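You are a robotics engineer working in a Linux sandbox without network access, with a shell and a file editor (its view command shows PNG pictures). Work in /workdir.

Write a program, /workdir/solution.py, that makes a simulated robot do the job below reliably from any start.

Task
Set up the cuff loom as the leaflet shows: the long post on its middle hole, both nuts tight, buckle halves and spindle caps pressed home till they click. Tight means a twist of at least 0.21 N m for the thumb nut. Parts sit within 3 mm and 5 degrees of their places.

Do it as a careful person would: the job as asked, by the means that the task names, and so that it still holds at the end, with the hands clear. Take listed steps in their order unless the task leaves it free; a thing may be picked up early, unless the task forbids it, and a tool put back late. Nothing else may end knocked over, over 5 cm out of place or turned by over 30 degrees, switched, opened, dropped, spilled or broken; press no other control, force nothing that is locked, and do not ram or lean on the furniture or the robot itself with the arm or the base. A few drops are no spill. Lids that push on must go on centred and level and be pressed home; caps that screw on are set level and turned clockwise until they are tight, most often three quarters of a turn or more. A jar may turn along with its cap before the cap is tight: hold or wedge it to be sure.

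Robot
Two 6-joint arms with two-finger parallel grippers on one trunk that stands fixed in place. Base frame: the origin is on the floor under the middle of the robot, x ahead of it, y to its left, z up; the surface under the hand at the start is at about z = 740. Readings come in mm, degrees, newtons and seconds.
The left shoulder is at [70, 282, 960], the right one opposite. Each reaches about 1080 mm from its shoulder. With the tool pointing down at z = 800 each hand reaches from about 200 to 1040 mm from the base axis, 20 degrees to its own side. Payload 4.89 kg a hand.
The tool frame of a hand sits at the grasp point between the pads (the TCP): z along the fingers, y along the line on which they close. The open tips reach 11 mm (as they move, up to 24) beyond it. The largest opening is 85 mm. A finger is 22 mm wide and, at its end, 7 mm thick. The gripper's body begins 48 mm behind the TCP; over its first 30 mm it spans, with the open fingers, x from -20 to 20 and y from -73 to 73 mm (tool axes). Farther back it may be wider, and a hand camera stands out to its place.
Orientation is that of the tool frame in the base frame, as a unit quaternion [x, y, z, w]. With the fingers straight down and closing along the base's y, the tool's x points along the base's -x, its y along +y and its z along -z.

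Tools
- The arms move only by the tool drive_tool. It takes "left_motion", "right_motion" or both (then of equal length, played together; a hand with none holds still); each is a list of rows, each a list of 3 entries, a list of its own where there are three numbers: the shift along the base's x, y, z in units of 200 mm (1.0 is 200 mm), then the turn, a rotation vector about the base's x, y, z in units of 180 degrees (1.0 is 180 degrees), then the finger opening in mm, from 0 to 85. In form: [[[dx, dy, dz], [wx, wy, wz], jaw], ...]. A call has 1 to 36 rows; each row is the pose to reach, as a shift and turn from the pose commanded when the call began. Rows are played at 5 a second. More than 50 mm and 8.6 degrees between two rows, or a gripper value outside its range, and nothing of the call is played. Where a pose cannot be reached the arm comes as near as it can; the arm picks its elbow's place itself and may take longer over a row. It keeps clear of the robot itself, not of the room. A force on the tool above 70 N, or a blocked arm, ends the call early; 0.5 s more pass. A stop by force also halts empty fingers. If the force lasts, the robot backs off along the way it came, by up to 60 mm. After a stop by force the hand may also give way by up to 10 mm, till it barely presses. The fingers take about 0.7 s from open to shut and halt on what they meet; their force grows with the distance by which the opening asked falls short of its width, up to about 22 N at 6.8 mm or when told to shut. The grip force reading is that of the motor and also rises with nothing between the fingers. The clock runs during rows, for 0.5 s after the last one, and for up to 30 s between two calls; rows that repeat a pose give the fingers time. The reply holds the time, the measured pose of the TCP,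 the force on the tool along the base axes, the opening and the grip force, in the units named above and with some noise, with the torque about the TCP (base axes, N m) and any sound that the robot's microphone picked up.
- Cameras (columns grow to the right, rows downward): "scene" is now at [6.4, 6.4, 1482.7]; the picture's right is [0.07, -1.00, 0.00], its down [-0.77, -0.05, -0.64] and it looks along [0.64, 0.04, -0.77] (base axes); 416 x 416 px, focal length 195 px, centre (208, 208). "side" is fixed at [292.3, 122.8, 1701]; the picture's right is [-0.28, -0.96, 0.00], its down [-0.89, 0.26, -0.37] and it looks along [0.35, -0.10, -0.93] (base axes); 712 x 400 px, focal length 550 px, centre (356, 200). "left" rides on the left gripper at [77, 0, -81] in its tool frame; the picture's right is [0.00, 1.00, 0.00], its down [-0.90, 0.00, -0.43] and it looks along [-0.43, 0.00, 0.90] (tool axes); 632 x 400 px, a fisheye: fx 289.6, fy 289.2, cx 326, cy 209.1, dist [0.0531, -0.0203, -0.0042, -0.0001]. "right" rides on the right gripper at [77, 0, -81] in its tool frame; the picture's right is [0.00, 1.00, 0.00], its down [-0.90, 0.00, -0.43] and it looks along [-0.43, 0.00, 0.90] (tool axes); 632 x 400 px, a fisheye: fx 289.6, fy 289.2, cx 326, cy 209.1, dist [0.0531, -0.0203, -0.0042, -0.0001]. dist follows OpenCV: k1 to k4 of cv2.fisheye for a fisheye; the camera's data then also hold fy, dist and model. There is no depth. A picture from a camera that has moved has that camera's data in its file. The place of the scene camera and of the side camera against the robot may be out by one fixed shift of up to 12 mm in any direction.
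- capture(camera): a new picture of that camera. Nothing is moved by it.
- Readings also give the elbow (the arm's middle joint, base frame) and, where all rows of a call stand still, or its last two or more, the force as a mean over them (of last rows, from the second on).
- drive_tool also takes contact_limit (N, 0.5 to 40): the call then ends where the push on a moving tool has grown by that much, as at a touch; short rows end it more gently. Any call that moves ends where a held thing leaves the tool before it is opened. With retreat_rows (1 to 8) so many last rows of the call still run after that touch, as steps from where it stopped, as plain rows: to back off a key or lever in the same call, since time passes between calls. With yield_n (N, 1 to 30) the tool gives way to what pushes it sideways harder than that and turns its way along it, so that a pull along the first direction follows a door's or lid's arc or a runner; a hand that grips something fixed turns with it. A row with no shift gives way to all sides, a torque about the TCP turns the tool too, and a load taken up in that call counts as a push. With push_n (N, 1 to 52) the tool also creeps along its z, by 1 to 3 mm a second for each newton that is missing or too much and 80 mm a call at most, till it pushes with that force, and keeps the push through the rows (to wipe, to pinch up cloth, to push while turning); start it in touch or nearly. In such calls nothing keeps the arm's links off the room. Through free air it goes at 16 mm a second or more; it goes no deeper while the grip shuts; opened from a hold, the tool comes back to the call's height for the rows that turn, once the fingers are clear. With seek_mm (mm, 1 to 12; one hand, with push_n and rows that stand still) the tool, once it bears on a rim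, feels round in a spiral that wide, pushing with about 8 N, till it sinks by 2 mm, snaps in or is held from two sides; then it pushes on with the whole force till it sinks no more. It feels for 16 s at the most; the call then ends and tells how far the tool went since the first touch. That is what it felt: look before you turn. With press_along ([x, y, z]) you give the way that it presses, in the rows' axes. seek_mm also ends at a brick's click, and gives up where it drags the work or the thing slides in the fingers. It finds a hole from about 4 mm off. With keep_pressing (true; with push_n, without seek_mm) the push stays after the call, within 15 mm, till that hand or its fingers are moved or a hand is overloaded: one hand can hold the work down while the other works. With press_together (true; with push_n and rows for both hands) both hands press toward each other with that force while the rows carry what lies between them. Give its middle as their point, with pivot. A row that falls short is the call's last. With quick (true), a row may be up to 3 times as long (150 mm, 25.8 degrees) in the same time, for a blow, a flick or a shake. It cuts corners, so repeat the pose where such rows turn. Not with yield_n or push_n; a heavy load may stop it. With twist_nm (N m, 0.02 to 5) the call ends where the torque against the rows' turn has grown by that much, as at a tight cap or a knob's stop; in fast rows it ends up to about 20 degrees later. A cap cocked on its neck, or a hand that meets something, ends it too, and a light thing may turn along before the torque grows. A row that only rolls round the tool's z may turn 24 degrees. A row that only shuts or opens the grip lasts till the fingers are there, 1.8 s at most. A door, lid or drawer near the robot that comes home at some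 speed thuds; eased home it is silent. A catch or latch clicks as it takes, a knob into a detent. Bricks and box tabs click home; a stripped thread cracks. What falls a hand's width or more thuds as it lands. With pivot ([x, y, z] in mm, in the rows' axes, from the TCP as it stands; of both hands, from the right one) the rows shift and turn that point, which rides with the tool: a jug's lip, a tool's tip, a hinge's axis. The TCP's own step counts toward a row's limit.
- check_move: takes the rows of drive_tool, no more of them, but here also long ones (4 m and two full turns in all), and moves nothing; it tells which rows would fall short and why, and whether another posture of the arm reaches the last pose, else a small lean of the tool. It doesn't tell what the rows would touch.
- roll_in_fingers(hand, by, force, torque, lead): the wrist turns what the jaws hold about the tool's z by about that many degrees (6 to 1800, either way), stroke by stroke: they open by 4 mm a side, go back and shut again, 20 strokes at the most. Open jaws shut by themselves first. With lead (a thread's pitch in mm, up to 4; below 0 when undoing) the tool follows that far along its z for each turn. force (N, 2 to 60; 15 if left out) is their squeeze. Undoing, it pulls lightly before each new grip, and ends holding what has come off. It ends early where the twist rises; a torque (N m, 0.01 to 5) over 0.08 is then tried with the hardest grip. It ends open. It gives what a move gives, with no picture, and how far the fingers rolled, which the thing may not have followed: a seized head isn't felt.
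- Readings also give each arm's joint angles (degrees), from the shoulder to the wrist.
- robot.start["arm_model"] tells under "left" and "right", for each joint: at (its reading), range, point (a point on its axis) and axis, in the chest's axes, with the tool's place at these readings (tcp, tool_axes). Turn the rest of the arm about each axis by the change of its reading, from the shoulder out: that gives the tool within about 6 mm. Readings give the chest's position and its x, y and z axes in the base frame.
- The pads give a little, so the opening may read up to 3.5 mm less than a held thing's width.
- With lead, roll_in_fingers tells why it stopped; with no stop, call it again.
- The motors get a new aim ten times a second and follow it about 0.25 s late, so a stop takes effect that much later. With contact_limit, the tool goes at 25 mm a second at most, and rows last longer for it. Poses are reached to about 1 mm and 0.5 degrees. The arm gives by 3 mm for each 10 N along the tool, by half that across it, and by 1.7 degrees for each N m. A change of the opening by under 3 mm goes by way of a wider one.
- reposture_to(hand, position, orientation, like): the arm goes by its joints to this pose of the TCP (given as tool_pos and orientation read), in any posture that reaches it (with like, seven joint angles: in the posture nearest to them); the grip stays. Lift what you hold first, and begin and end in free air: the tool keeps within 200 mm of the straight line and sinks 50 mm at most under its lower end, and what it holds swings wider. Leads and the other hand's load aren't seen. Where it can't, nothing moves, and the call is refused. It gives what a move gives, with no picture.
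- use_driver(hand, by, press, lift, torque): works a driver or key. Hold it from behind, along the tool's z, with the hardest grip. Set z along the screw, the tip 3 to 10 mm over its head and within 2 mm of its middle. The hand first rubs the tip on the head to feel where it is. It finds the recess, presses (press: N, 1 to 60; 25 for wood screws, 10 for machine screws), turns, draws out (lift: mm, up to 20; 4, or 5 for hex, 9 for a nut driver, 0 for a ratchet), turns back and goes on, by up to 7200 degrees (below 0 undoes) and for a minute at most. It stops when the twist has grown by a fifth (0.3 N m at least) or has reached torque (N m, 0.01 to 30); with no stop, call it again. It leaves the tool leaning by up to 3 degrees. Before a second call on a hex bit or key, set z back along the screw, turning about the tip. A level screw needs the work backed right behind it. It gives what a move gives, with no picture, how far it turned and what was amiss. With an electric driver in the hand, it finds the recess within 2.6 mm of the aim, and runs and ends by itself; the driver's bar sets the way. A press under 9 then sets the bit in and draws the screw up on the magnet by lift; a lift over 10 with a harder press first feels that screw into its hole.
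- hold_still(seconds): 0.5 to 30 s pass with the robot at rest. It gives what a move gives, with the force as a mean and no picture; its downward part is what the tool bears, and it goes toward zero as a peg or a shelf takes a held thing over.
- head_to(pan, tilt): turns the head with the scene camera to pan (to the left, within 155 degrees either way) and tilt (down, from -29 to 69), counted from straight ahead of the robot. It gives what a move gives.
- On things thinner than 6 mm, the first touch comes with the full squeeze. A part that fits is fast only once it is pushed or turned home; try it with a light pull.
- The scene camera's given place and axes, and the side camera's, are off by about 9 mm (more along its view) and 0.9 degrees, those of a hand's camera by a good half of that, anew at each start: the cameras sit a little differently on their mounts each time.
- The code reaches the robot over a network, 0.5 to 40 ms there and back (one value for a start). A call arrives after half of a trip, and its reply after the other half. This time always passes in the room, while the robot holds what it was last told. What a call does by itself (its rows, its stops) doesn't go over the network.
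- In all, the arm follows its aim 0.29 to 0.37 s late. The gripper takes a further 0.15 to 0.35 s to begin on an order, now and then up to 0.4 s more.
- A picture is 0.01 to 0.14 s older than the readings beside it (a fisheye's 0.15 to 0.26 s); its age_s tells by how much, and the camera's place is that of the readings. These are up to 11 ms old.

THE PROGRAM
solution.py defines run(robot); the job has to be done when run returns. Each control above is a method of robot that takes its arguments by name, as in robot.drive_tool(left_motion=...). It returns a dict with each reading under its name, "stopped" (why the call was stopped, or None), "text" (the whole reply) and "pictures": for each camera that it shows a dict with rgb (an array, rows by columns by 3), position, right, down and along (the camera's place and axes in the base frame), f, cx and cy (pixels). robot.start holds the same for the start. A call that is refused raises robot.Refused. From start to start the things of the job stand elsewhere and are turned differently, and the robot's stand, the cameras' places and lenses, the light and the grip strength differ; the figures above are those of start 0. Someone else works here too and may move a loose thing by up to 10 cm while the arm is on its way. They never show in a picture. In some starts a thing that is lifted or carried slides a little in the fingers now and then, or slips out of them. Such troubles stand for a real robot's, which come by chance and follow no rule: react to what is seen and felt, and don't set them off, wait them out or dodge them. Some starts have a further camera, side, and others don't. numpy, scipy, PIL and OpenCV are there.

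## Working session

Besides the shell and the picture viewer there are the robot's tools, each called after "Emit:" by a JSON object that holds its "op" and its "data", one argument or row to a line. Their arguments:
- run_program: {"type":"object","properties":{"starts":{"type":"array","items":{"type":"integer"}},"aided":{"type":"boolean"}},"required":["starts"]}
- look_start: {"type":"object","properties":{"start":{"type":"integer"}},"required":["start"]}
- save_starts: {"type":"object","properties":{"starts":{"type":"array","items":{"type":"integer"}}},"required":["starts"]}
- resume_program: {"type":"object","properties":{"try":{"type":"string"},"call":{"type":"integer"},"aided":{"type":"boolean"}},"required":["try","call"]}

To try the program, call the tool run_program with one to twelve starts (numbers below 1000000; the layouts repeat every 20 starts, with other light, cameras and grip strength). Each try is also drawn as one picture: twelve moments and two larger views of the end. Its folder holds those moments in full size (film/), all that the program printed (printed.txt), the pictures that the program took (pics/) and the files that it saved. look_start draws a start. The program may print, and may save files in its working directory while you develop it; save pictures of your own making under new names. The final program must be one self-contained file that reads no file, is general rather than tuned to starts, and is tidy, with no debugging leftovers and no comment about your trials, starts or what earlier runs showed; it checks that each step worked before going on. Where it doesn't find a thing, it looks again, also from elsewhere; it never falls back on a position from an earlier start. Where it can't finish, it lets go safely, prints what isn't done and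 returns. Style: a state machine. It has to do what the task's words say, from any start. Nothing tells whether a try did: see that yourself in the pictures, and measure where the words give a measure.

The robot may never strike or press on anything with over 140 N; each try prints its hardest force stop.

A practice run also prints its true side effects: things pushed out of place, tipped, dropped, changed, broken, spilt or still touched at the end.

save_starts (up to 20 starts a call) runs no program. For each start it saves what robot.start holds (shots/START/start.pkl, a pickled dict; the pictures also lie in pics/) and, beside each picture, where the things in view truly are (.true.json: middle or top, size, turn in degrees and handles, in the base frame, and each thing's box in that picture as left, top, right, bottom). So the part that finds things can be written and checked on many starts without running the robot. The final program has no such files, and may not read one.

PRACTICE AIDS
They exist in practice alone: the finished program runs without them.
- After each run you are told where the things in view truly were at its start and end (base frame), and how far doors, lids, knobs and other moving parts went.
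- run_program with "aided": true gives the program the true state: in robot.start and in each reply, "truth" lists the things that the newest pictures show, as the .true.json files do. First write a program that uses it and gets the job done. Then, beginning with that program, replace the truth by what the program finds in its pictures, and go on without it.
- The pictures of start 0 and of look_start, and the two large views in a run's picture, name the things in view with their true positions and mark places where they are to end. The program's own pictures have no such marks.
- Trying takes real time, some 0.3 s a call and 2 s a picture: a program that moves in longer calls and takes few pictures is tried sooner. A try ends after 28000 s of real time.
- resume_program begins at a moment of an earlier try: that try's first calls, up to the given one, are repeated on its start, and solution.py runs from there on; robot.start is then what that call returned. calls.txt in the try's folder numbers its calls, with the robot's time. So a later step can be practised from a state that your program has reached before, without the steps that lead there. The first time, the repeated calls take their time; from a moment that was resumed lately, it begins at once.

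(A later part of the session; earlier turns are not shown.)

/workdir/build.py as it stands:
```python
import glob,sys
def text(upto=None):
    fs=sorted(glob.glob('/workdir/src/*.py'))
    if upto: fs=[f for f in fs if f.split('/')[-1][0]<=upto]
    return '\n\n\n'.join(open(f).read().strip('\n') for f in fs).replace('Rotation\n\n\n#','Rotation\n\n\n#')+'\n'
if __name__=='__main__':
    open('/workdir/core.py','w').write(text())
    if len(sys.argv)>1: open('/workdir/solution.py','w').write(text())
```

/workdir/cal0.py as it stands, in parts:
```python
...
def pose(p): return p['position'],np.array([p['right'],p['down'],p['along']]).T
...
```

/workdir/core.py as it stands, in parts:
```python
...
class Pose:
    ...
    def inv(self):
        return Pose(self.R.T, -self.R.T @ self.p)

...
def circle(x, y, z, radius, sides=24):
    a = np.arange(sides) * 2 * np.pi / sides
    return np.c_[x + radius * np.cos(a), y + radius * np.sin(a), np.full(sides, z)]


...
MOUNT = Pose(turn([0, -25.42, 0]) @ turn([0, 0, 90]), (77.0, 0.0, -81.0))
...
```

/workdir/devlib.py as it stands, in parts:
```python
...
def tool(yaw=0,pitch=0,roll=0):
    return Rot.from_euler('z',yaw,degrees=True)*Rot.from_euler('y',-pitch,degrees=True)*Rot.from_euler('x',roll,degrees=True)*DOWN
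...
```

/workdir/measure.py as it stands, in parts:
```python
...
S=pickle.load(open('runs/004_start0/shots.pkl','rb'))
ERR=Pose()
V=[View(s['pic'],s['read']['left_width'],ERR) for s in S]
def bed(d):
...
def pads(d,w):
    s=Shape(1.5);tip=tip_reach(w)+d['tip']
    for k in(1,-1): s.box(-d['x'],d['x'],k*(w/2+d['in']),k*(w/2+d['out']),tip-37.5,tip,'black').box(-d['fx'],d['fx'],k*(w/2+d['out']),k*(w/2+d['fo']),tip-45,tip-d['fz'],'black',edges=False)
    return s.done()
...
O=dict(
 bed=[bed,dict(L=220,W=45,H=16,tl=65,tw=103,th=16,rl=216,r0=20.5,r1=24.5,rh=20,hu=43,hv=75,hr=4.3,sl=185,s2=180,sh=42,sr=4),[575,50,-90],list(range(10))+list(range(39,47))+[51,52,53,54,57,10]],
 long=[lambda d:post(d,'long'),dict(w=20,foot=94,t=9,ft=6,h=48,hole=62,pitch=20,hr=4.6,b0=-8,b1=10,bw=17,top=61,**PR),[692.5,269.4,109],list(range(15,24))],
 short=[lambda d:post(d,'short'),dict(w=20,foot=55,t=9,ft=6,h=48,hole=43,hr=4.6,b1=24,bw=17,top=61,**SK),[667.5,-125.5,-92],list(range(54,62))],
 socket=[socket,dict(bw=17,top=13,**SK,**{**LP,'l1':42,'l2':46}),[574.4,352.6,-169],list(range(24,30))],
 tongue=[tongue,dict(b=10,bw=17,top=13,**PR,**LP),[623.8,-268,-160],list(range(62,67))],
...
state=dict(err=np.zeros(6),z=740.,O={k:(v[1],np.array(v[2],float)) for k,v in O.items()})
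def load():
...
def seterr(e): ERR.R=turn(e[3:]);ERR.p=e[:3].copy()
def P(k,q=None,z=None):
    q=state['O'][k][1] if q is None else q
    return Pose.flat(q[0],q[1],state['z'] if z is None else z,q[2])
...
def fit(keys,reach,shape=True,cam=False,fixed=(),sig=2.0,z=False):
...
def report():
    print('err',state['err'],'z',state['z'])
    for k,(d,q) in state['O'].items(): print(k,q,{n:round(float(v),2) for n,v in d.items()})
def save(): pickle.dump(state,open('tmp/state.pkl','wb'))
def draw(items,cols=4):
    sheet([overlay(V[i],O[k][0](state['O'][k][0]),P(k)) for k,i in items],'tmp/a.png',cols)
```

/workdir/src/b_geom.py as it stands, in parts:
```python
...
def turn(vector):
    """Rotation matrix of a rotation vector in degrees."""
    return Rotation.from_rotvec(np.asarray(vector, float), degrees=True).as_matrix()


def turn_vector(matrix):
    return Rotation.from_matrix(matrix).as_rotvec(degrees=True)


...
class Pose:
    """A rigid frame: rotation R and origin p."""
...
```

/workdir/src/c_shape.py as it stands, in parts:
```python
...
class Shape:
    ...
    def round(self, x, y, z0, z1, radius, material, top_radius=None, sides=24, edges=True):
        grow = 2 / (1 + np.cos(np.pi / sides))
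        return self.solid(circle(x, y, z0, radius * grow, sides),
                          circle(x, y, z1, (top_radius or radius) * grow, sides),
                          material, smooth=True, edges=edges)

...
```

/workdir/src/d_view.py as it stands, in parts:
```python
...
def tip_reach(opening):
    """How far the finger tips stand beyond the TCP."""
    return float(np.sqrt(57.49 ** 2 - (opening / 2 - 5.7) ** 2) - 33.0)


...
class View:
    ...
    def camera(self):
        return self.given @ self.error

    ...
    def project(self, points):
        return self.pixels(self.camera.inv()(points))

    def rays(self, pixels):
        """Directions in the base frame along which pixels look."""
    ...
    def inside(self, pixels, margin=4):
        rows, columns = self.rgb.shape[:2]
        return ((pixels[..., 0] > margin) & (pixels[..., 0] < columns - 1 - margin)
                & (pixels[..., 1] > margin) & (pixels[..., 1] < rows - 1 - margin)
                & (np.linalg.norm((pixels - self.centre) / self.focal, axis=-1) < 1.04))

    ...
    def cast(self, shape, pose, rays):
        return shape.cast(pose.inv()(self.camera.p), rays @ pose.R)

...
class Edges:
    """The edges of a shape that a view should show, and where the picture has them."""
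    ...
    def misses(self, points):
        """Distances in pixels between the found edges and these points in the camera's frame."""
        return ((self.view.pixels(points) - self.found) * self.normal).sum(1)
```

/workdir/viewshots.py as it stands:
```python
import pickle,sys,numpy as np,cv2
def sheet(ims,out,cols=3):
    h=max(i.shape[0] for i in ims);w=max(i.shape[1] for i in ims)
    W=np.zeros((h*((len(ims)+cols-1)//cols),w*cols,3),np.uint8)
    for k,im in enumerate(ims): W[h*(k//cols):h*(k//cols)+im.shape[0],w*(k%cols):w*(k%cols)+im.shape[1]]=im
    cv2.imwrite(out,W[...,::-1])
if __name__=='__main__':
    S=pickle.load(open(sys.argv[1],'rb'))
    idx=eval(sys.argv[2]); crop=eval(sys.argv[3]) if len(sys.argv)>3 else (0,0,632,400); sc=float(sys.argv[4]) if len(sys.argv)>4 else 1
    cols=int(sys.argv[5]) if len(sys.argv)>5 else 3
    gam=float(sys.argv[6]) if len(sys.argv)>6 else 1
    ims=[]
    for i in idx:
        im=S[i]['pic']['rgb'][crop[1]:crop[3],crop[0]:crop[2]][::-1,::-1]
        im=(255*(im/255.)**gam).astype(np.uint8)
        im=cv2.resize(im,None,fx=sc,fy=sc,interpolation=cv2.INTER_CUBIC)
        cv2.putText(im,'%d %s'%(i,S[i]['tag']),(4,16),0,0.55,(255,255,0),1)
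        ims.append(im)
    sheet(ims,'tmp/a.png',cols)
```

View /workdir/tmp/a.png

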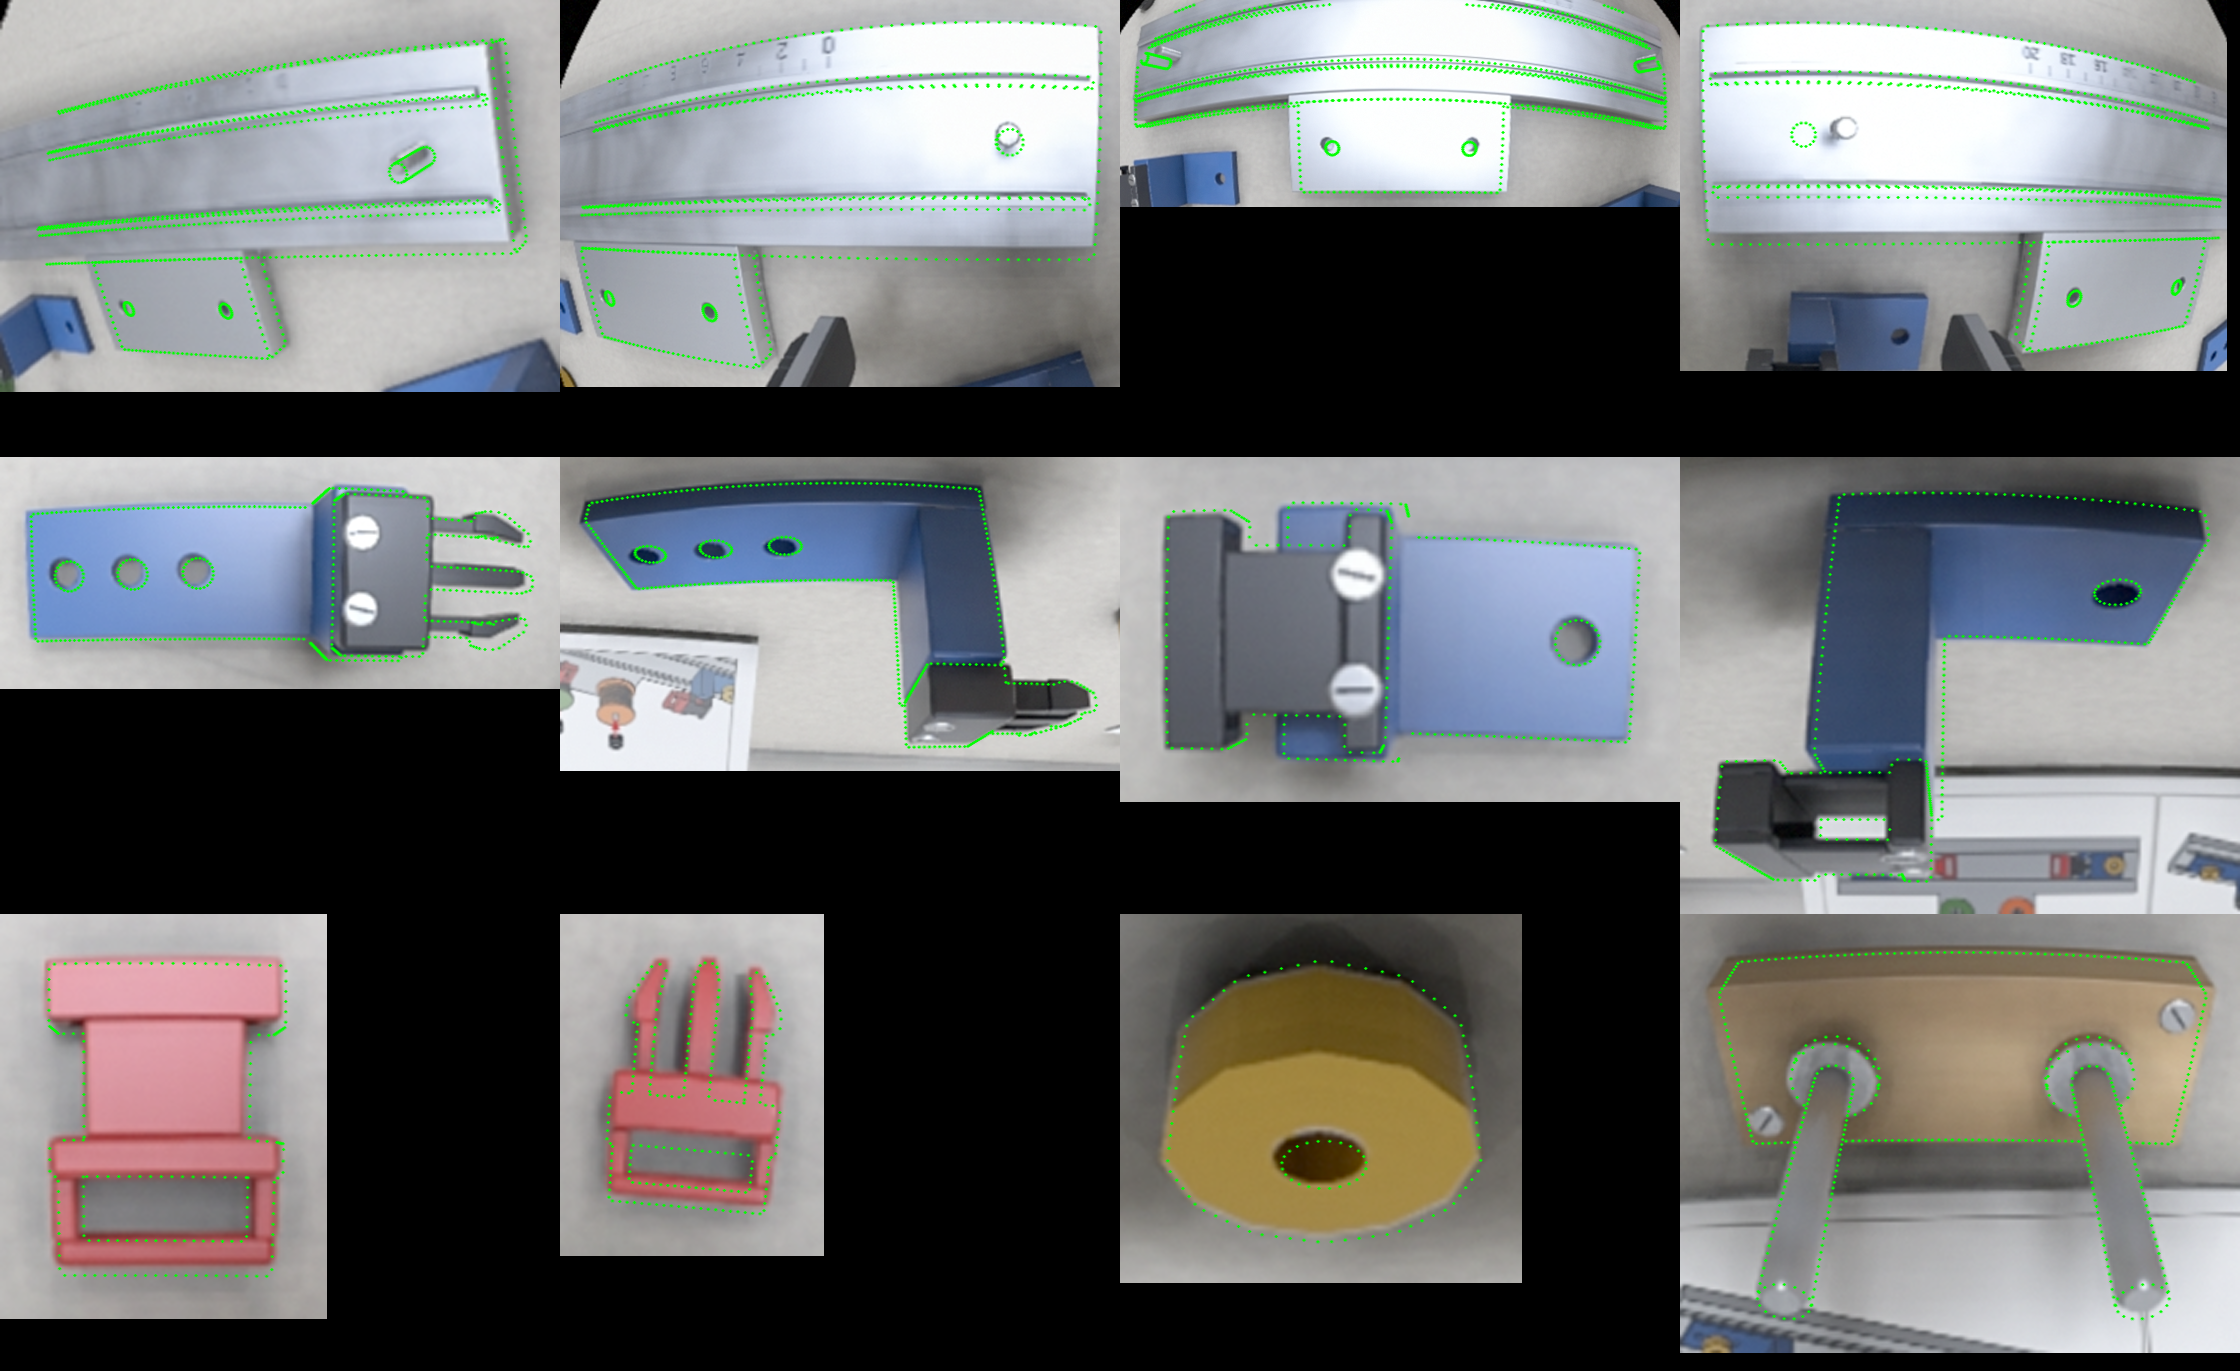

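```bash
cd /workdir; cat > m1.py <<'E'
from measure import *
state['err']=np.array([-0.36,-2.36,3.6,.17,.08,0]);seterr(state['err'])
d,q=state['O']['bed'];d.update(W=42,tl=70,tw=106,s2=165,hu=45,hv=76);q[0]=572
d,q=state['O']['tongue'];q[:2]+=4*np.array([np.cos(np.radians(q[2])),np.sin(np.radians(q[2]))]);d.update(p1=11,p2=15,p3=24,c1=21,c2=25,l1=21,l2=24)
state['O']['block'][0].update(a=50,b=20)
t=time.time()
K=list(O)
for reach in(8,6,4): print(fit(K,reach,shape=False,cam=True),time.time()-t)
for reach in(6,5,4,3,3,2,2,2): print(fit(K,reach,cam=True,fixed=[('long','t'),('short','t')][:0]),time.time()-t)
report();save()
draw([('bed',41),('bed',39),('bed',43),('bed',52),('long',21),('long',17),('short',60),('short',56),('socket',28),('tongue',66),('nut',31),('block',49)])
E
python3 m1.py
```

```text
(np.float64(1.0638638466272803), 25453) 2.1329338550567627
(np.float64(0.946270803223121), 25379) 4.244277238845825
(np.float64(0.8168027402548056), 24837) 6.21698260307312
(np.float64(0.6398633671758237), 25289) 15.537527561187744
(np.float64(0.5992839901333215), 25101) 24.384721994400024
(np.float64(0.5503774998721722), 25137) 34.61757302284241
(np.float64(0.48671953656197653), 24970) 44.81478404998779
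(np.float64(0.4733664827740154), 24996) 53.45932364463806
(np.float64(0.4452292811692867), 24411) 61.26617479324341
(np.float64(0.4441016770039746), 24199) 69.50906252861023
(np.float64(0.4425468231983499), 24003) 77.88546752929688
err [-0.65 -2.17  3.59  0.24  0.13  0.09] z 740.0
bed [572.5   49.49 -89.95] {'L': 219.34, 'W': 41.83, 'H': 17.67, 'tl': 69.99, 'tw': 104.73, 'th': 17.39, 'rl': 214.9, 'r0': 22.29, 'r1': 22.35, 'rh': 17.8, 'hu': 44.99, 'hv': 74.77, 'hr': 4.13, 'sl': 184.8, 's2': 164.91, 'sh': 42.18, 'sr': 3.63}
long [691.5  269.94 108.84] {'w': 19.91, 'foot': 96.34, 't': 8.41, 'ft': 7.08, 'h': 47.84, 'hole': 64.4, 'pitch': 20.13, 'hr': 4.67, 'b0': -9.36, 'b1': 10.44, 'bw': 16.72, 'top': 60.34, 'c1': 21.56, 'c2': 24.69, 'cw': 2.25, 'ctw': 1.45, 'ph': 3.51, 'pt': 1.88, 'p1': 10.65, 'p2': 16.78, 'p3': 23.79, 'pi': 9.32, 'po': 13.17, 'pb': 14.14, 'ti': 8.17, 'to': 10.06}
short [ 667.52 -127.33  -91.42] {'w': 19.92, 'foot': 55.9, 't': 8.57, 'ft': 7.22, 'h': 48.14, 'hole': 44.15, 'hr': 4.69, 'b1': 22.84, 'bw': 16.75, 'top': 60.6, 's1': 8.51, 's2': 26.22, 's3': 31.24, 'sw': 11.43, 'sd': 0.14}
socket [ 574.13  351.68 -168.45] {'bw': 16.74, 'top': 12.75, 's1': 8.54, 's2': 26.09, 's3': 31.69, 'sw': 11.5, 'sd': 0.24, 'lh': 3.2, 'l1': 41.29, 'l2': 45.53, 'lw': 16.87, 'li': 13.36}
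tongue [ 619.7  -269.52 -159.93] {'b': 11.2, 'bw': 16.53, 'top': 12.48, 'c1': 18.53, 'c2': 24.05, 'cw': 2.59, 'ctw': 1.4, 'ph': 3.67, 'pt': 2.32, 'p1': 10.67, 'p2': 14.99, 'p3': 23.25, 'pi': 9.72, 'po': 12.67, 'pb': 13.94, 'ti': 8.05, 'to': 10.55, 'lh': 2.88, 'l1': 21.03, 'l2': 25.09, 'lw': 16.85, 'li': 13.38}
nut [697.09 381.49  90.33] {'z0': 4.96, 'z1': 14.63, 'r': 14.87, 'hr': 4.28, 'br': 8.24}
cap [491.01 230.75   0.5 ] {'z0': 13.24, 'z1': 16.79, 'r': 9.92, 'r1': 6.79}
bobbin [491.45 343.54  -0.03] {'f': 3.0, 'r': 26.01, 'h': 44.02, 'rw': 22.39, 'hr': 4.45}
block [747.42  49.65 -89.99] {'a': 49.91, 'b': 20.0, 'h': 15.99, 'u': 26.07, 'c0': 21.31, 'c1': 21.26, 'cr': 9.14, 'top': 78.41, 'r': 3.91}
```

View /workdir/tmp/a.png

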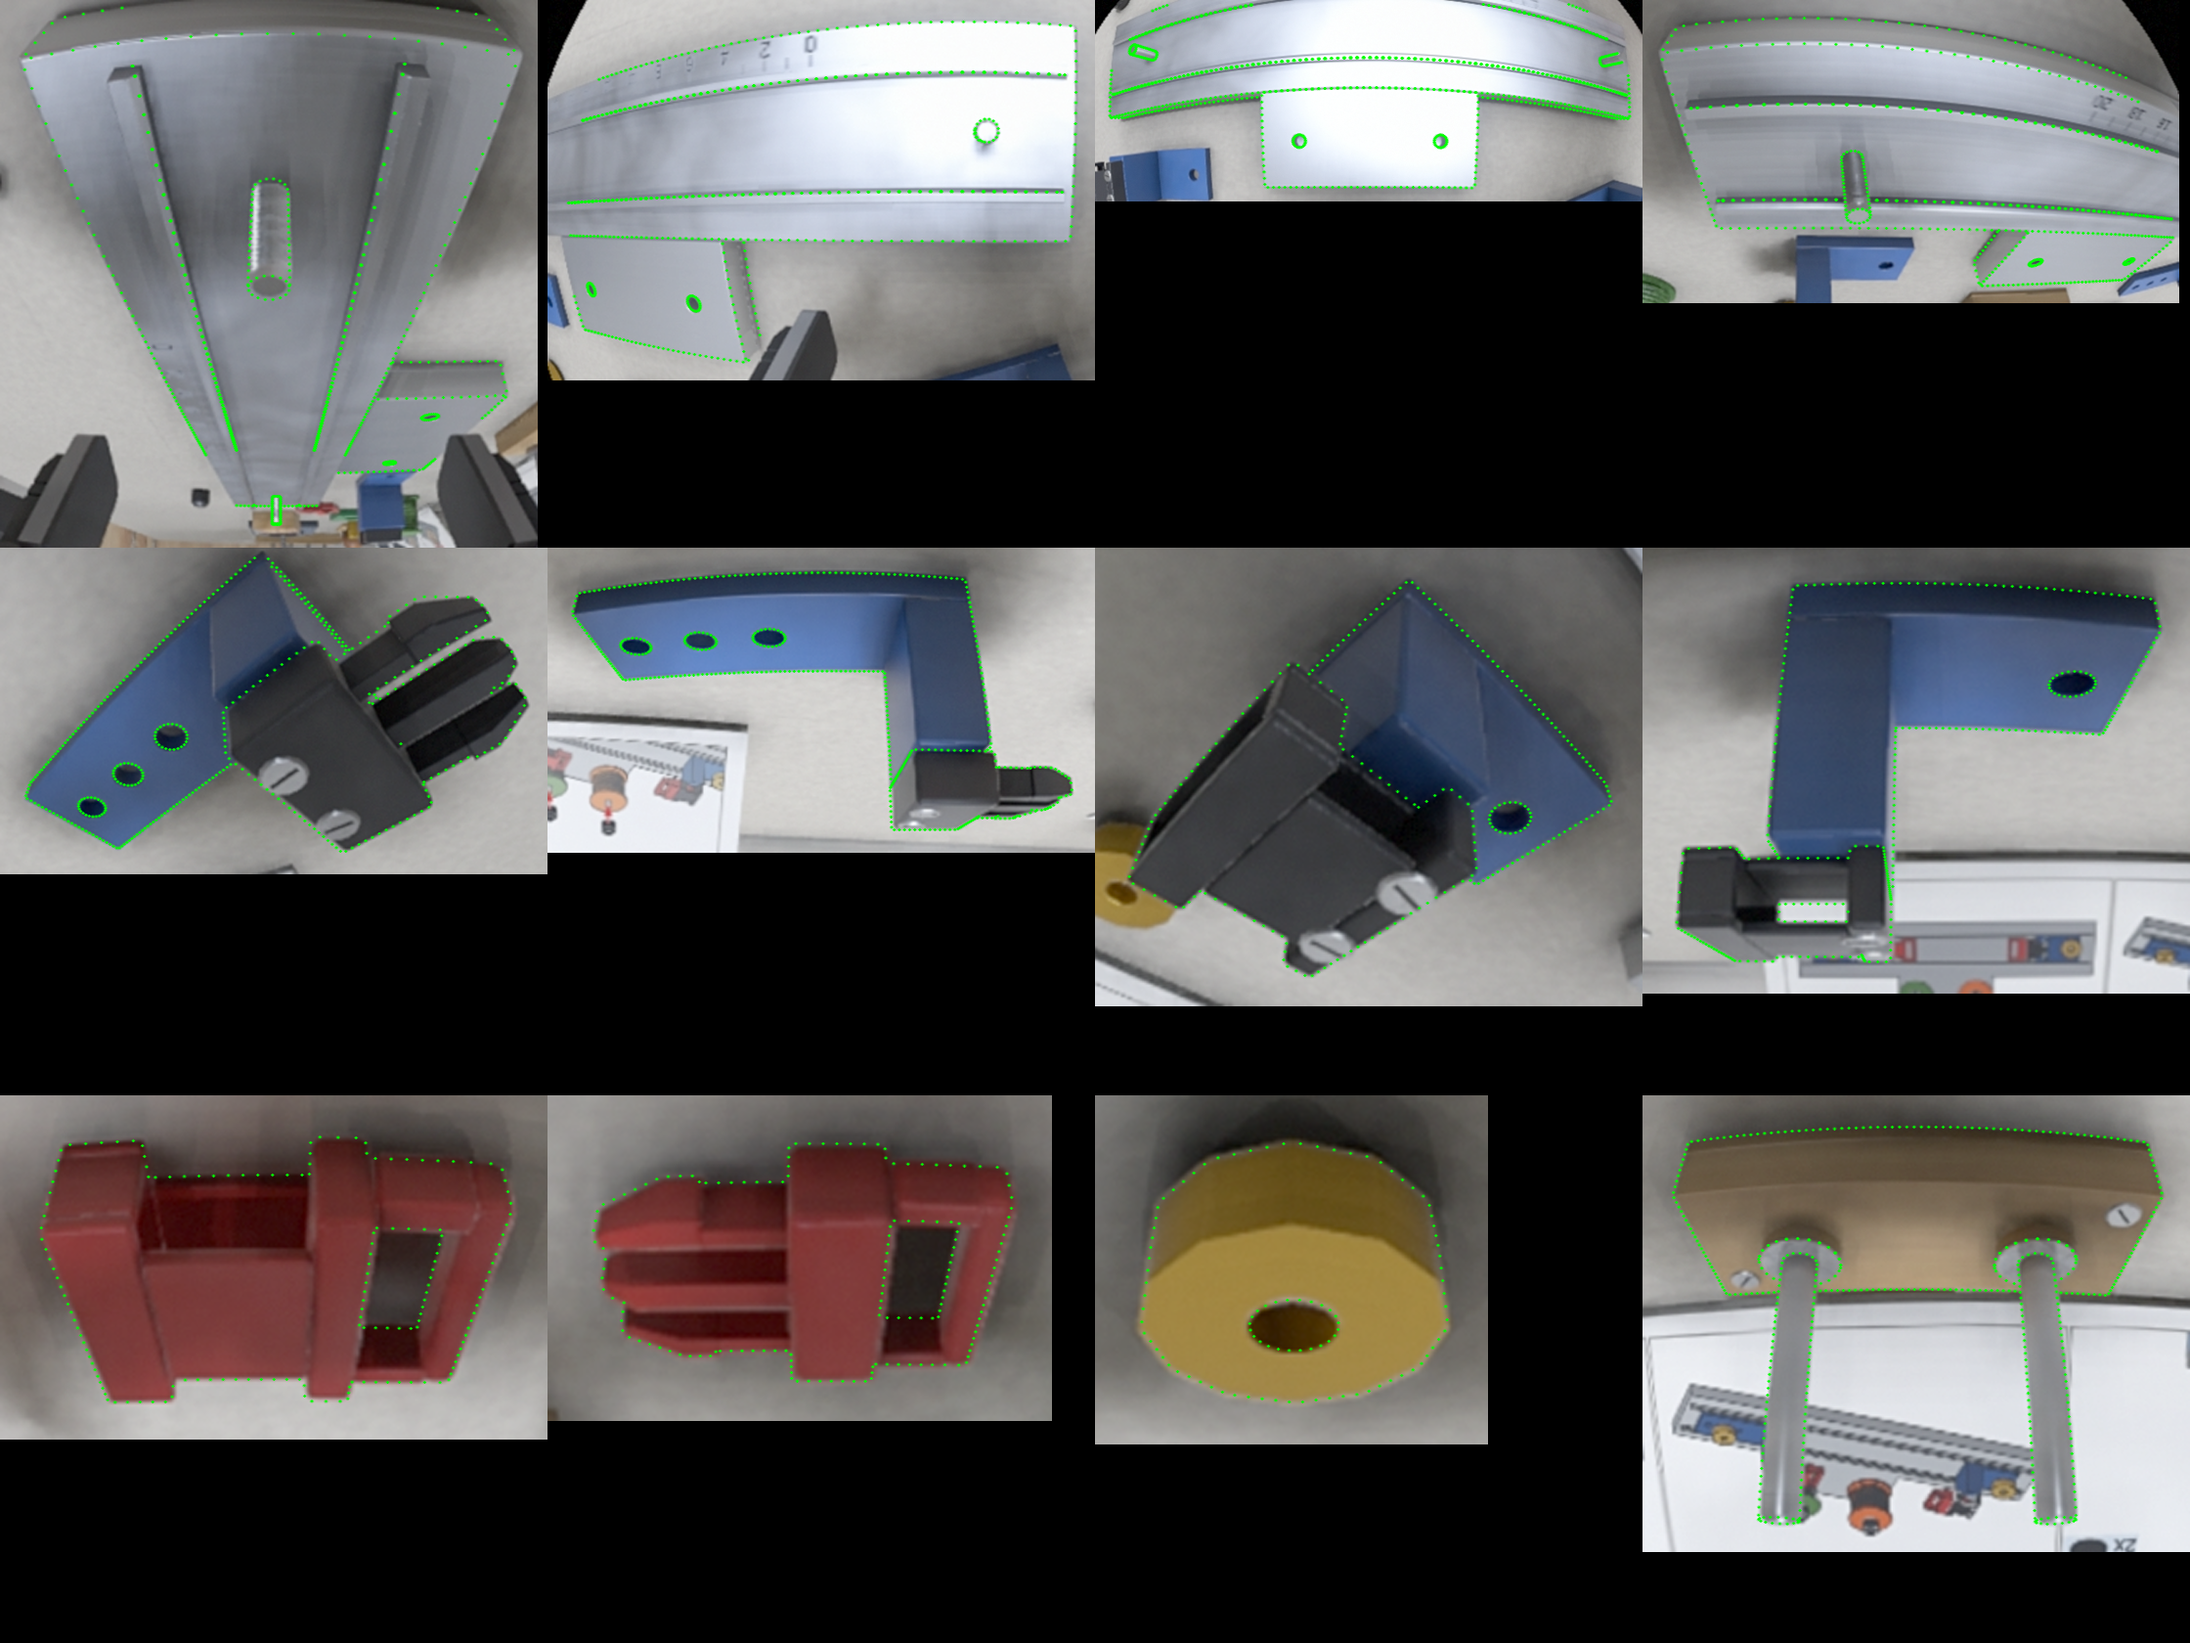

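```bash
cd /workdir; cat > m2.py <<'E'
from measure import *
load()
d,q=state['O']['bed'];d.update(r0=21,r1=25,rh=21,H=18,th=17.5)
import copy
st0=copy.deepcopy(state)
G=[v.given for v in V]
K=['long','short','socket','tongue','nut','bobbin','block','cap']
for k in K: O[k][3]=list(range(len(V)))
import measure
E0=measure.Edges
class E1(E0):
    def __init__(s,v,sh,pose,reach):
        far=np.linalg.norm(v.camera.p-pose(sh.middle))>230 or not v.inside(v.project(pose(sh.middle)),30)
        if far: s.expected=0;return
        E0.__init__(s,v,sh,pose,reach)
measure.Edges=E1
for mode in('cam','pos','posrot'):
    state.update(copy.deepcopy(st0));seterr(state['err'])
    for v,g,s in zip(V,G,S):
        T=g@MOUNT.inv()
        if mode!='cam': T.p=np.array(s['read']['left_tool_pos'])
        if mode=='posrot': T.R=Rotation.from_quat(s['read']['left_orientation']).as_matrix()
        v.given=T@MOUNT;v.tool=T
    for reach in(3,2,2): r=fit(K,reach,shape=False,cam=True,z=True)
    print(mode,r,state['err'],state['z'],[state['O'][k][1][:2] for k in('block','nut','bobbin','cap')])
E
python3 m2.py
```

```text
cam (np.float64(0.4025399741438043), 18165) [-0.74 -2.48  3.94  0.16  0.17  0.11] 739.8908360808244 [array([747.5 ,  49.56]), array([697.13, 381.46]), array([491.3 , 343.61]), array([490.98, 230.8 ])]
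pos (np.float64(0.36034031381027515), 18176) [-0.45 -2.17  3.55  0.14  0.11  0.12] 740.6048231874862 [array([747.8 ,  49.89]), array([697.53, 381.96]), array([491.51, 344.11]), array([491.17, 231.36])]
posrot (np.float64(0.35668420987028326), 18182) [-0.4  -2.15  3.61  0.13  0.08  0.06] 740.609778476404 [array([747.97,  49.97]), array([697.66, 381.99]), array([491.6, 344.1]), array([491.3 , 231.42])]
```

```bash
cd /workdir; cat >> measure.py <<'E'
G=[v.given for v in V]
def use_reading(rot=True):
    for v,g,s in zip(V,G,S):
        T=g@MOUNT.inv();T.p=np.array(s['read']['left_tool_pos'])
        if rot: T.R=Rotation.from_quat(s['read']['left_orientation']).as_matrix()
        v.given=T@MOUNT;v.tool=T
E
cat > m3.py <<'E'
from measure import *
load();use_reading()
d,q=state['O']['bed'];d.update(r0=21,r1=25,rh=21,H=18,th=17.5)
for k in ('nut','cap','bobbin','socket','long','short'): O[k][3]=O[k][3]+[0,1,2,4,5,7]*(k!='short')
K=list(O)
fx=[('bed',n) for n in('r0','r1','rh')]+[('block','c0'),('block','c1')]
state['O']['block'][0].update(c0=16,c1=21)
for reach in(3,2,2,2): print(fit(K,reach,cam=True,fixed=fx,z=True))
report();save()
sh={k:O[k][0](state['O'][k][0]) for k in K}
out=[]
for i,v in enumerate(V):
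    g0=v.given;x=np.zeros(6);piv=v.camera([0,-20,130.])
    for reach in(3,2):
        Es=[(Edges(v,sh[k],P(k),reach),P(k)) for k in K]
        def f(x):
            D=Pose(turn(x[3:]),piv+x[:3])@Pose(None,-piv)
            c=(D@g0@ERR).inv()
            return np.hstack([E.misses((c@p)(E.points)) for E,p in Es])
        W=np.hstack([E.weight for E,p in Es])
        for it in range(4):
            r=f(x);J=np.array([(f(x+1e-3*e)-r)*1e3 for e in np.eye(6)]).T;w=W/(1+(r/.5)**2)
            x=x-np.linalg.solve((J.T*w)@J+np.diag([1,1,1,100,100,100.]),(J.T*w)@r)
        v.given=Pose(turn(x[3:]),piv+x[:3])@Pose(None,-piv)@g0
    loc=(g0@ERR).inv()(piv);dg=(G[i]@ERR)(loc)-piv
    out.append([*x,*dg,*turn_vector(G[i].R@g0.R.T)])
    if i%3==0: print(i,S[i]['tag'],x,dg,round(np.median(abs(f(x))[W>.3]),2))
    v.given=g0
out=np.array(out);print(out.mean(0),out.std(0));print([round(np.corrcoef(out[:,a],out[:,6+a])[0,1],2) for a in range(6)])
E
python3 m3.py
```

```text
(np.float64(0.4097872055920832), 28207)
(np.float64(0.3756895678867911), 28384)
(np.float64(0.3768367487222791), 28287)
(np.float64(0.37471415867929647), 28214)
err [-0.44 -2.35  3.63  0.06  0.1   0.06] z 740.6207667323088
bed [572.96  50.17 -89.98] {'L': 219.37, 'W': 41.75, 'H': 17.04, 'tl': 69.95, 'tw': 104.89, 'th': 17.23, 'rl': 215.11, 'r0': 21.0, 'r1': 25.0, 'rh': 21.0, 'hu': 44.96, 'hv': 74.95, 'hr': 4.11, 'sl': 184.69, 's2': 165.06, 'sh': 42.05, 'sr': 3.67}
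long [692.04 270.54 108.99] {'w': 19.9, 'foot': 96.17, 't': 8.5, 'ft': 7.09, 'h': 47.9, 'hole': 64.26, 'pitch': 20.1, 'hr': 4.61, 'b0': -9.31, 'b1': 10.27, 'bw': 16.33, 'top': 60.4, 'c1': 20.85, 'c2': 24.55, 'cw': 2.33, 'ctw': 1.34, 'ph': 3.62, 'pt': 2.02, 'p1': 10.72, 'p2': 16.23, 'p3': 23.66, 'pi': 9.58, 'po': 12.58, 'pb': 13.78, 'ti': 8.17, 'to': 10.19}
short [ 667.91 -126.8   -91.57] {'w': 19.8, 'foot': 55.75, 't': 8.55, 'ft': 7.49, 'h': 47.93, 'hole': 44.05, 'hr': 4.67, 'b1': 22.68, 'bw': 16.7, 'top': 60.54, 's1': 8.42, 's2': 26.14, 's3': 31.08, 'sw': 11.36, 'sd': 0.08}
socket [ 574.68  352.34 -168.4 ] {'bw': 16.75, 'top': 12.46, 's1': 8.42, 's2': 26.25, 's3': 31.61, 'sw': 11.41, 'sd': 0.07, 'lh': 3.18, 'l1': 41.26, 'l2': 45.35, 'lw': 16.68, 'li': 13.32}
tongue [ 620.1  -269.1  -159.69] {'b': 11.37, 'bw': 16.55, 'top': 11.75, 'c1': 17.28, 'c2': 24.12, 'cw': 2.61, 'ctw': 1.34, 'ph': 3.56, 'pt': 2.11, 'p1': 10.32, 'p2': 14.94, 'p3': 23.11, 'pi': 9.79, 'po': 12.59, 'pb': 13.84, 'ti': 8.04, 'to': 10.38, 'lh': 2.84, 'l1': 20.81, 'l2': 25.14, 'lw': 16.72, 'li': 13.3}
nut [697.58 381.99  90.22] {'z0': 4.83, 'z1': 14.63, 'r': 14.71, 'hr': 4.16, 'br': 7.61}
cap [491.27 231.51   0.42] {'z0': 12.97, 'z1': 17.23, 'r': 9.88, 'r1': 6.12}
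bobbin [491.69 344.08  -0.43] {'f': 3.16, 'r': 25.9, 'h': 43.72, 'rw': 22.37, 'hr': 4.39}
block [747.85  50.04 -90.07] {'a': 49.77, 'b': 19.88, 'h': 16.23, 'u': 26.01, 'c0': 16.0, 'c1': 21.0, 'cr': 9.04, 'top': 78.17, 'r': 3.91}
0 cal [-0.04  0.39  0.04 -0.03  0.06  0.03] [-0.08 -0.56 -0.32] 0.34
3 cal [-0.04  0.21 -0.28 -0.1   0.12  0.01] [-0.18 -0.35 -0.09] 0.3
6 cal [ 0.15 -0.34 -0.15  0.09  0.16 -0.11] [-0.87 -0.64 -0.31] 0.34
9 cal [-0.22  0.45  0.59  0.04 -0.02 -0.01] [-0.24  0.29  0.03] 0.35
12 jaw40 [ 0.33  0.07 -0.13 -0.05  0.02 -0.02] [-0.29 -0.3  -0.36] 0.32
15 long [ 0.03  0.1  -0.14  0.05  0.02 -0.1 ] [-0.47 -0.22 -0.07] 0.25
18 long [-0.03 -0.12 -0.21  0.06  0.07  0.01] [-0.76 -1.08 -0.32] 0.28
21 long [-0.01 -0.04 -0.21  0.08 -0.07  0.05] [-0.5  -0.48 -0.1 ] 0.29
24 socket [ 0.31 -0.12 -0.5  -0.06 -0.05  0.06] [-0.42 -0.57 -0.03] 0.32
27 socket [-0.06 -0.06 -0.3   0.19  0.26 -0.06] [-0.38 -1.09 -0.03] 0.25
30 nut [-0.09  0.26 -0.34 -0.03 -0.35  0.17] [-0.21 -0.52 -0.15] 0.56
33 cap [ 0.06 -0.02 -0.09 -0.1   0.14 -0.02] [-0.04 -0.56 -0.16] 0.28
36 orange [ 0.06 -0.08 -0.33 -0.11  0.02  0.06] [ 0.2  -0.62 -0.23] 0.27
39 studL [-0.   -0.22 -0.32 -0.02  0.15 -0.04] [-0.13 -0.65 -0.23] 0.3
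42 studL [0.24 0.08 0.16 0.04 0.09 0.01] [-0.31 -0.45  0.29] 0.36
45 tab [ 0.06 -0.07  0.3  -0.09  0.09 -0.04] [-0.21 -0.65 -0.04] 0.35
48 spindle [ 0.16  0.12 -0.47 -0.09 -0.14 -0.1 ] [-0.32 -0.22 -0.17] 0.22
51 studR [ 0.06  0.01 -0.13  0.06  0.14 -0.05] [ 0.05 -0.67 -0.09] 0.3
54 short [-0.17  0.01 -0.22 -0.01 -0.06  0.04] [-0.24 -0.43 -0.13] 0.22
57 short [ 0.21 -0.02 -0.31  0.13  0.17  0.05] [-0.73 -0.7  -0.09] 0.26
60 short [-0.11 -0.16  0.04 -0.06 -0.07 -0.04] [-0.58 -0.48 -0.43] 0.34
63 tongue [-0.18  0.05  0.19 -0.    0.26 -0.03] [-0.8  -0.07 -0.12] 0.35
66 tongue [ 0.03 -0.12 -0.02 -0.05 -0.04  0.08] [-0.1  -0.45  0.19] 0.14
[ 0.03  0.   -0.09 -0.01 -0.   -0.   -0.35 -0.44 -0.19 -0.08  0.07  0.03] [0.19 0.19 0.25 0.09 0.12 0.08 0.21 0.23 0.17 0.06 0.05 0.05]
[np.float64(0.09), np.float64(0.31), np.float64(-0.07), np.float64(0.28), np.float64(0.24), np.float64(0.38)]
```

```bash
cd /workdir
cat > m4.py <<'E'
from measure import *
load();use_reading()
state['z']=740
d=dict(state['O']['bed'][0]);d.update(H=18,th=18,r0=21,r1=25,rh=22,L=220,W=42)
ims=[]
def ov(i,shape,pose,crop,sc,gam=0.7):
    v=V[i];im=cv2.resize((255*(v.rgb[crop[1]:crop[3],crop[0]:crop[2]]/255)**gam).astype(np.uint8),None,fx=sc,fy=sc,interpolation=cv2.INTER_CUBIC)
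    uv=v.project(pose(shape.points));eye=pose.inv()(v.camera.p);dd=np.linalg.norm(shape.points-eye,axis=1)
    ok=(shape.cast(eye,(shape.points-eye)/dd[:,None])[0]>dd-.25)&v.inside(uv)
    for a in uv[ok]: cv2.circle(im,tuple((((a-crop[:2]+.5)*sc-.5)*16).astype(int)),14,(0,255,0),-1,cv2.LINE_AA,4)
    ims.append(im)
ov(41,bed(d),P('bed'),(180,10,480,130),4)
ov(52,bed(d),P('bed'),(180,30,480,170),4)
p=dict(tip=0,x=11,out=7.5,fx=7,fo=13,fz=2);p['in']=0
ov(12,pads(p,40.3),V[12].tool,(130,250,430,400),4,.5)
sheet(ims,'tmp/a.png',1)
# knuckle lowest points by intersecting with x=const planes
v=V[12]
for name,uv in dict(outer_low=(610-260/2,400-(783-640)/2),outer_pin=(610-250/2,400-(755-640)/2),inner_low=(610-375/2,400-(802-640)/2),inner_pin=(610-372/2,400-(775-640)/2)).items():
    r=v.rays(np.array([uv]))[0]@v.tool.R;o=v.tool.inv()(v.camera.p)
    print(name,[ (o+r*(x-o[0])/r[0]) for x in(13.5,19.5)],tip_reach(40.3))
E
python3 m4.py
cat > solution.py <<'E'
import sys; sys.path.insert(0,'/workdir')
from devlib import *
np.set_printoptions(suppress=True,precision=2)
def run(robot):
    rng=np.random.default_rng(0)
    h='left';L=robot.start
    c=np.array(L[h+'_tool_pos']);R=Rot.from_quat(L[h+'_orientation'])
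    def mv(d,w=(0,0,0),n=1,hold=1,**kw):
        nonlocal c,R
        d=np.array(d,float);w=np.array(w,float)
        rows=[[list(d*(i+1)/n/200),list(w*(i+1)/n/180),85] for i in range(n)];rows+=[rows[-1]]*hold
        L=robot.drive_tool(left_motion=rows,**kw);c=c+d;R=Rot.from_rotvec(w,degrees=True)*R
        print(d,w,kw,'err',np.array(L[h+'_tool_pos'])-c,(Rot.from_quat(L[h+'_orientation'])*R.inv()).as_rotvec(degrees=True),L['time_s'])
    mv([-100,-150,-150],n=6)
    for s in (0.5,1.2,2,4,10,30):
        for k in range(3):
            mv([0,0,-s]);mv([0,0,s])
    for k in range(6): mv([0.5,0,0])
    for k in range(6): mv([0,0,-2],contact_limit=10)
    for k in range(4): mv([0,1.5,0],contact_limit=10)
    for k in range(4): mv([0,0,0],[0,0,0.3])
    for k in range(3): mv([0,0,0],[0,0,2])
    for k in range(3): mv([0,0,-10],n=10)
E
```

```text
outer_low [array([ 13.5 ,  45.43, -24.65]), array([ 19.5 ,  41.14, -29.52])] 22.64438516148777
outer_pin [array([ 13.5 ,  44.75, -30.15]), array([ 19.5 ,  40.52, -34.51])] 22.64438516148777
inner_low [array([ 13.5 ,  28.51, -18.41]), array([ 19.5 ,  25.8 , -23.87])] 22.64438516148777
inner_pin [array([ 13.5 ,  27.55, -23.74]), array([ 19.5 ,  24.93, -28.7 ])] 22.64438516148777
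```

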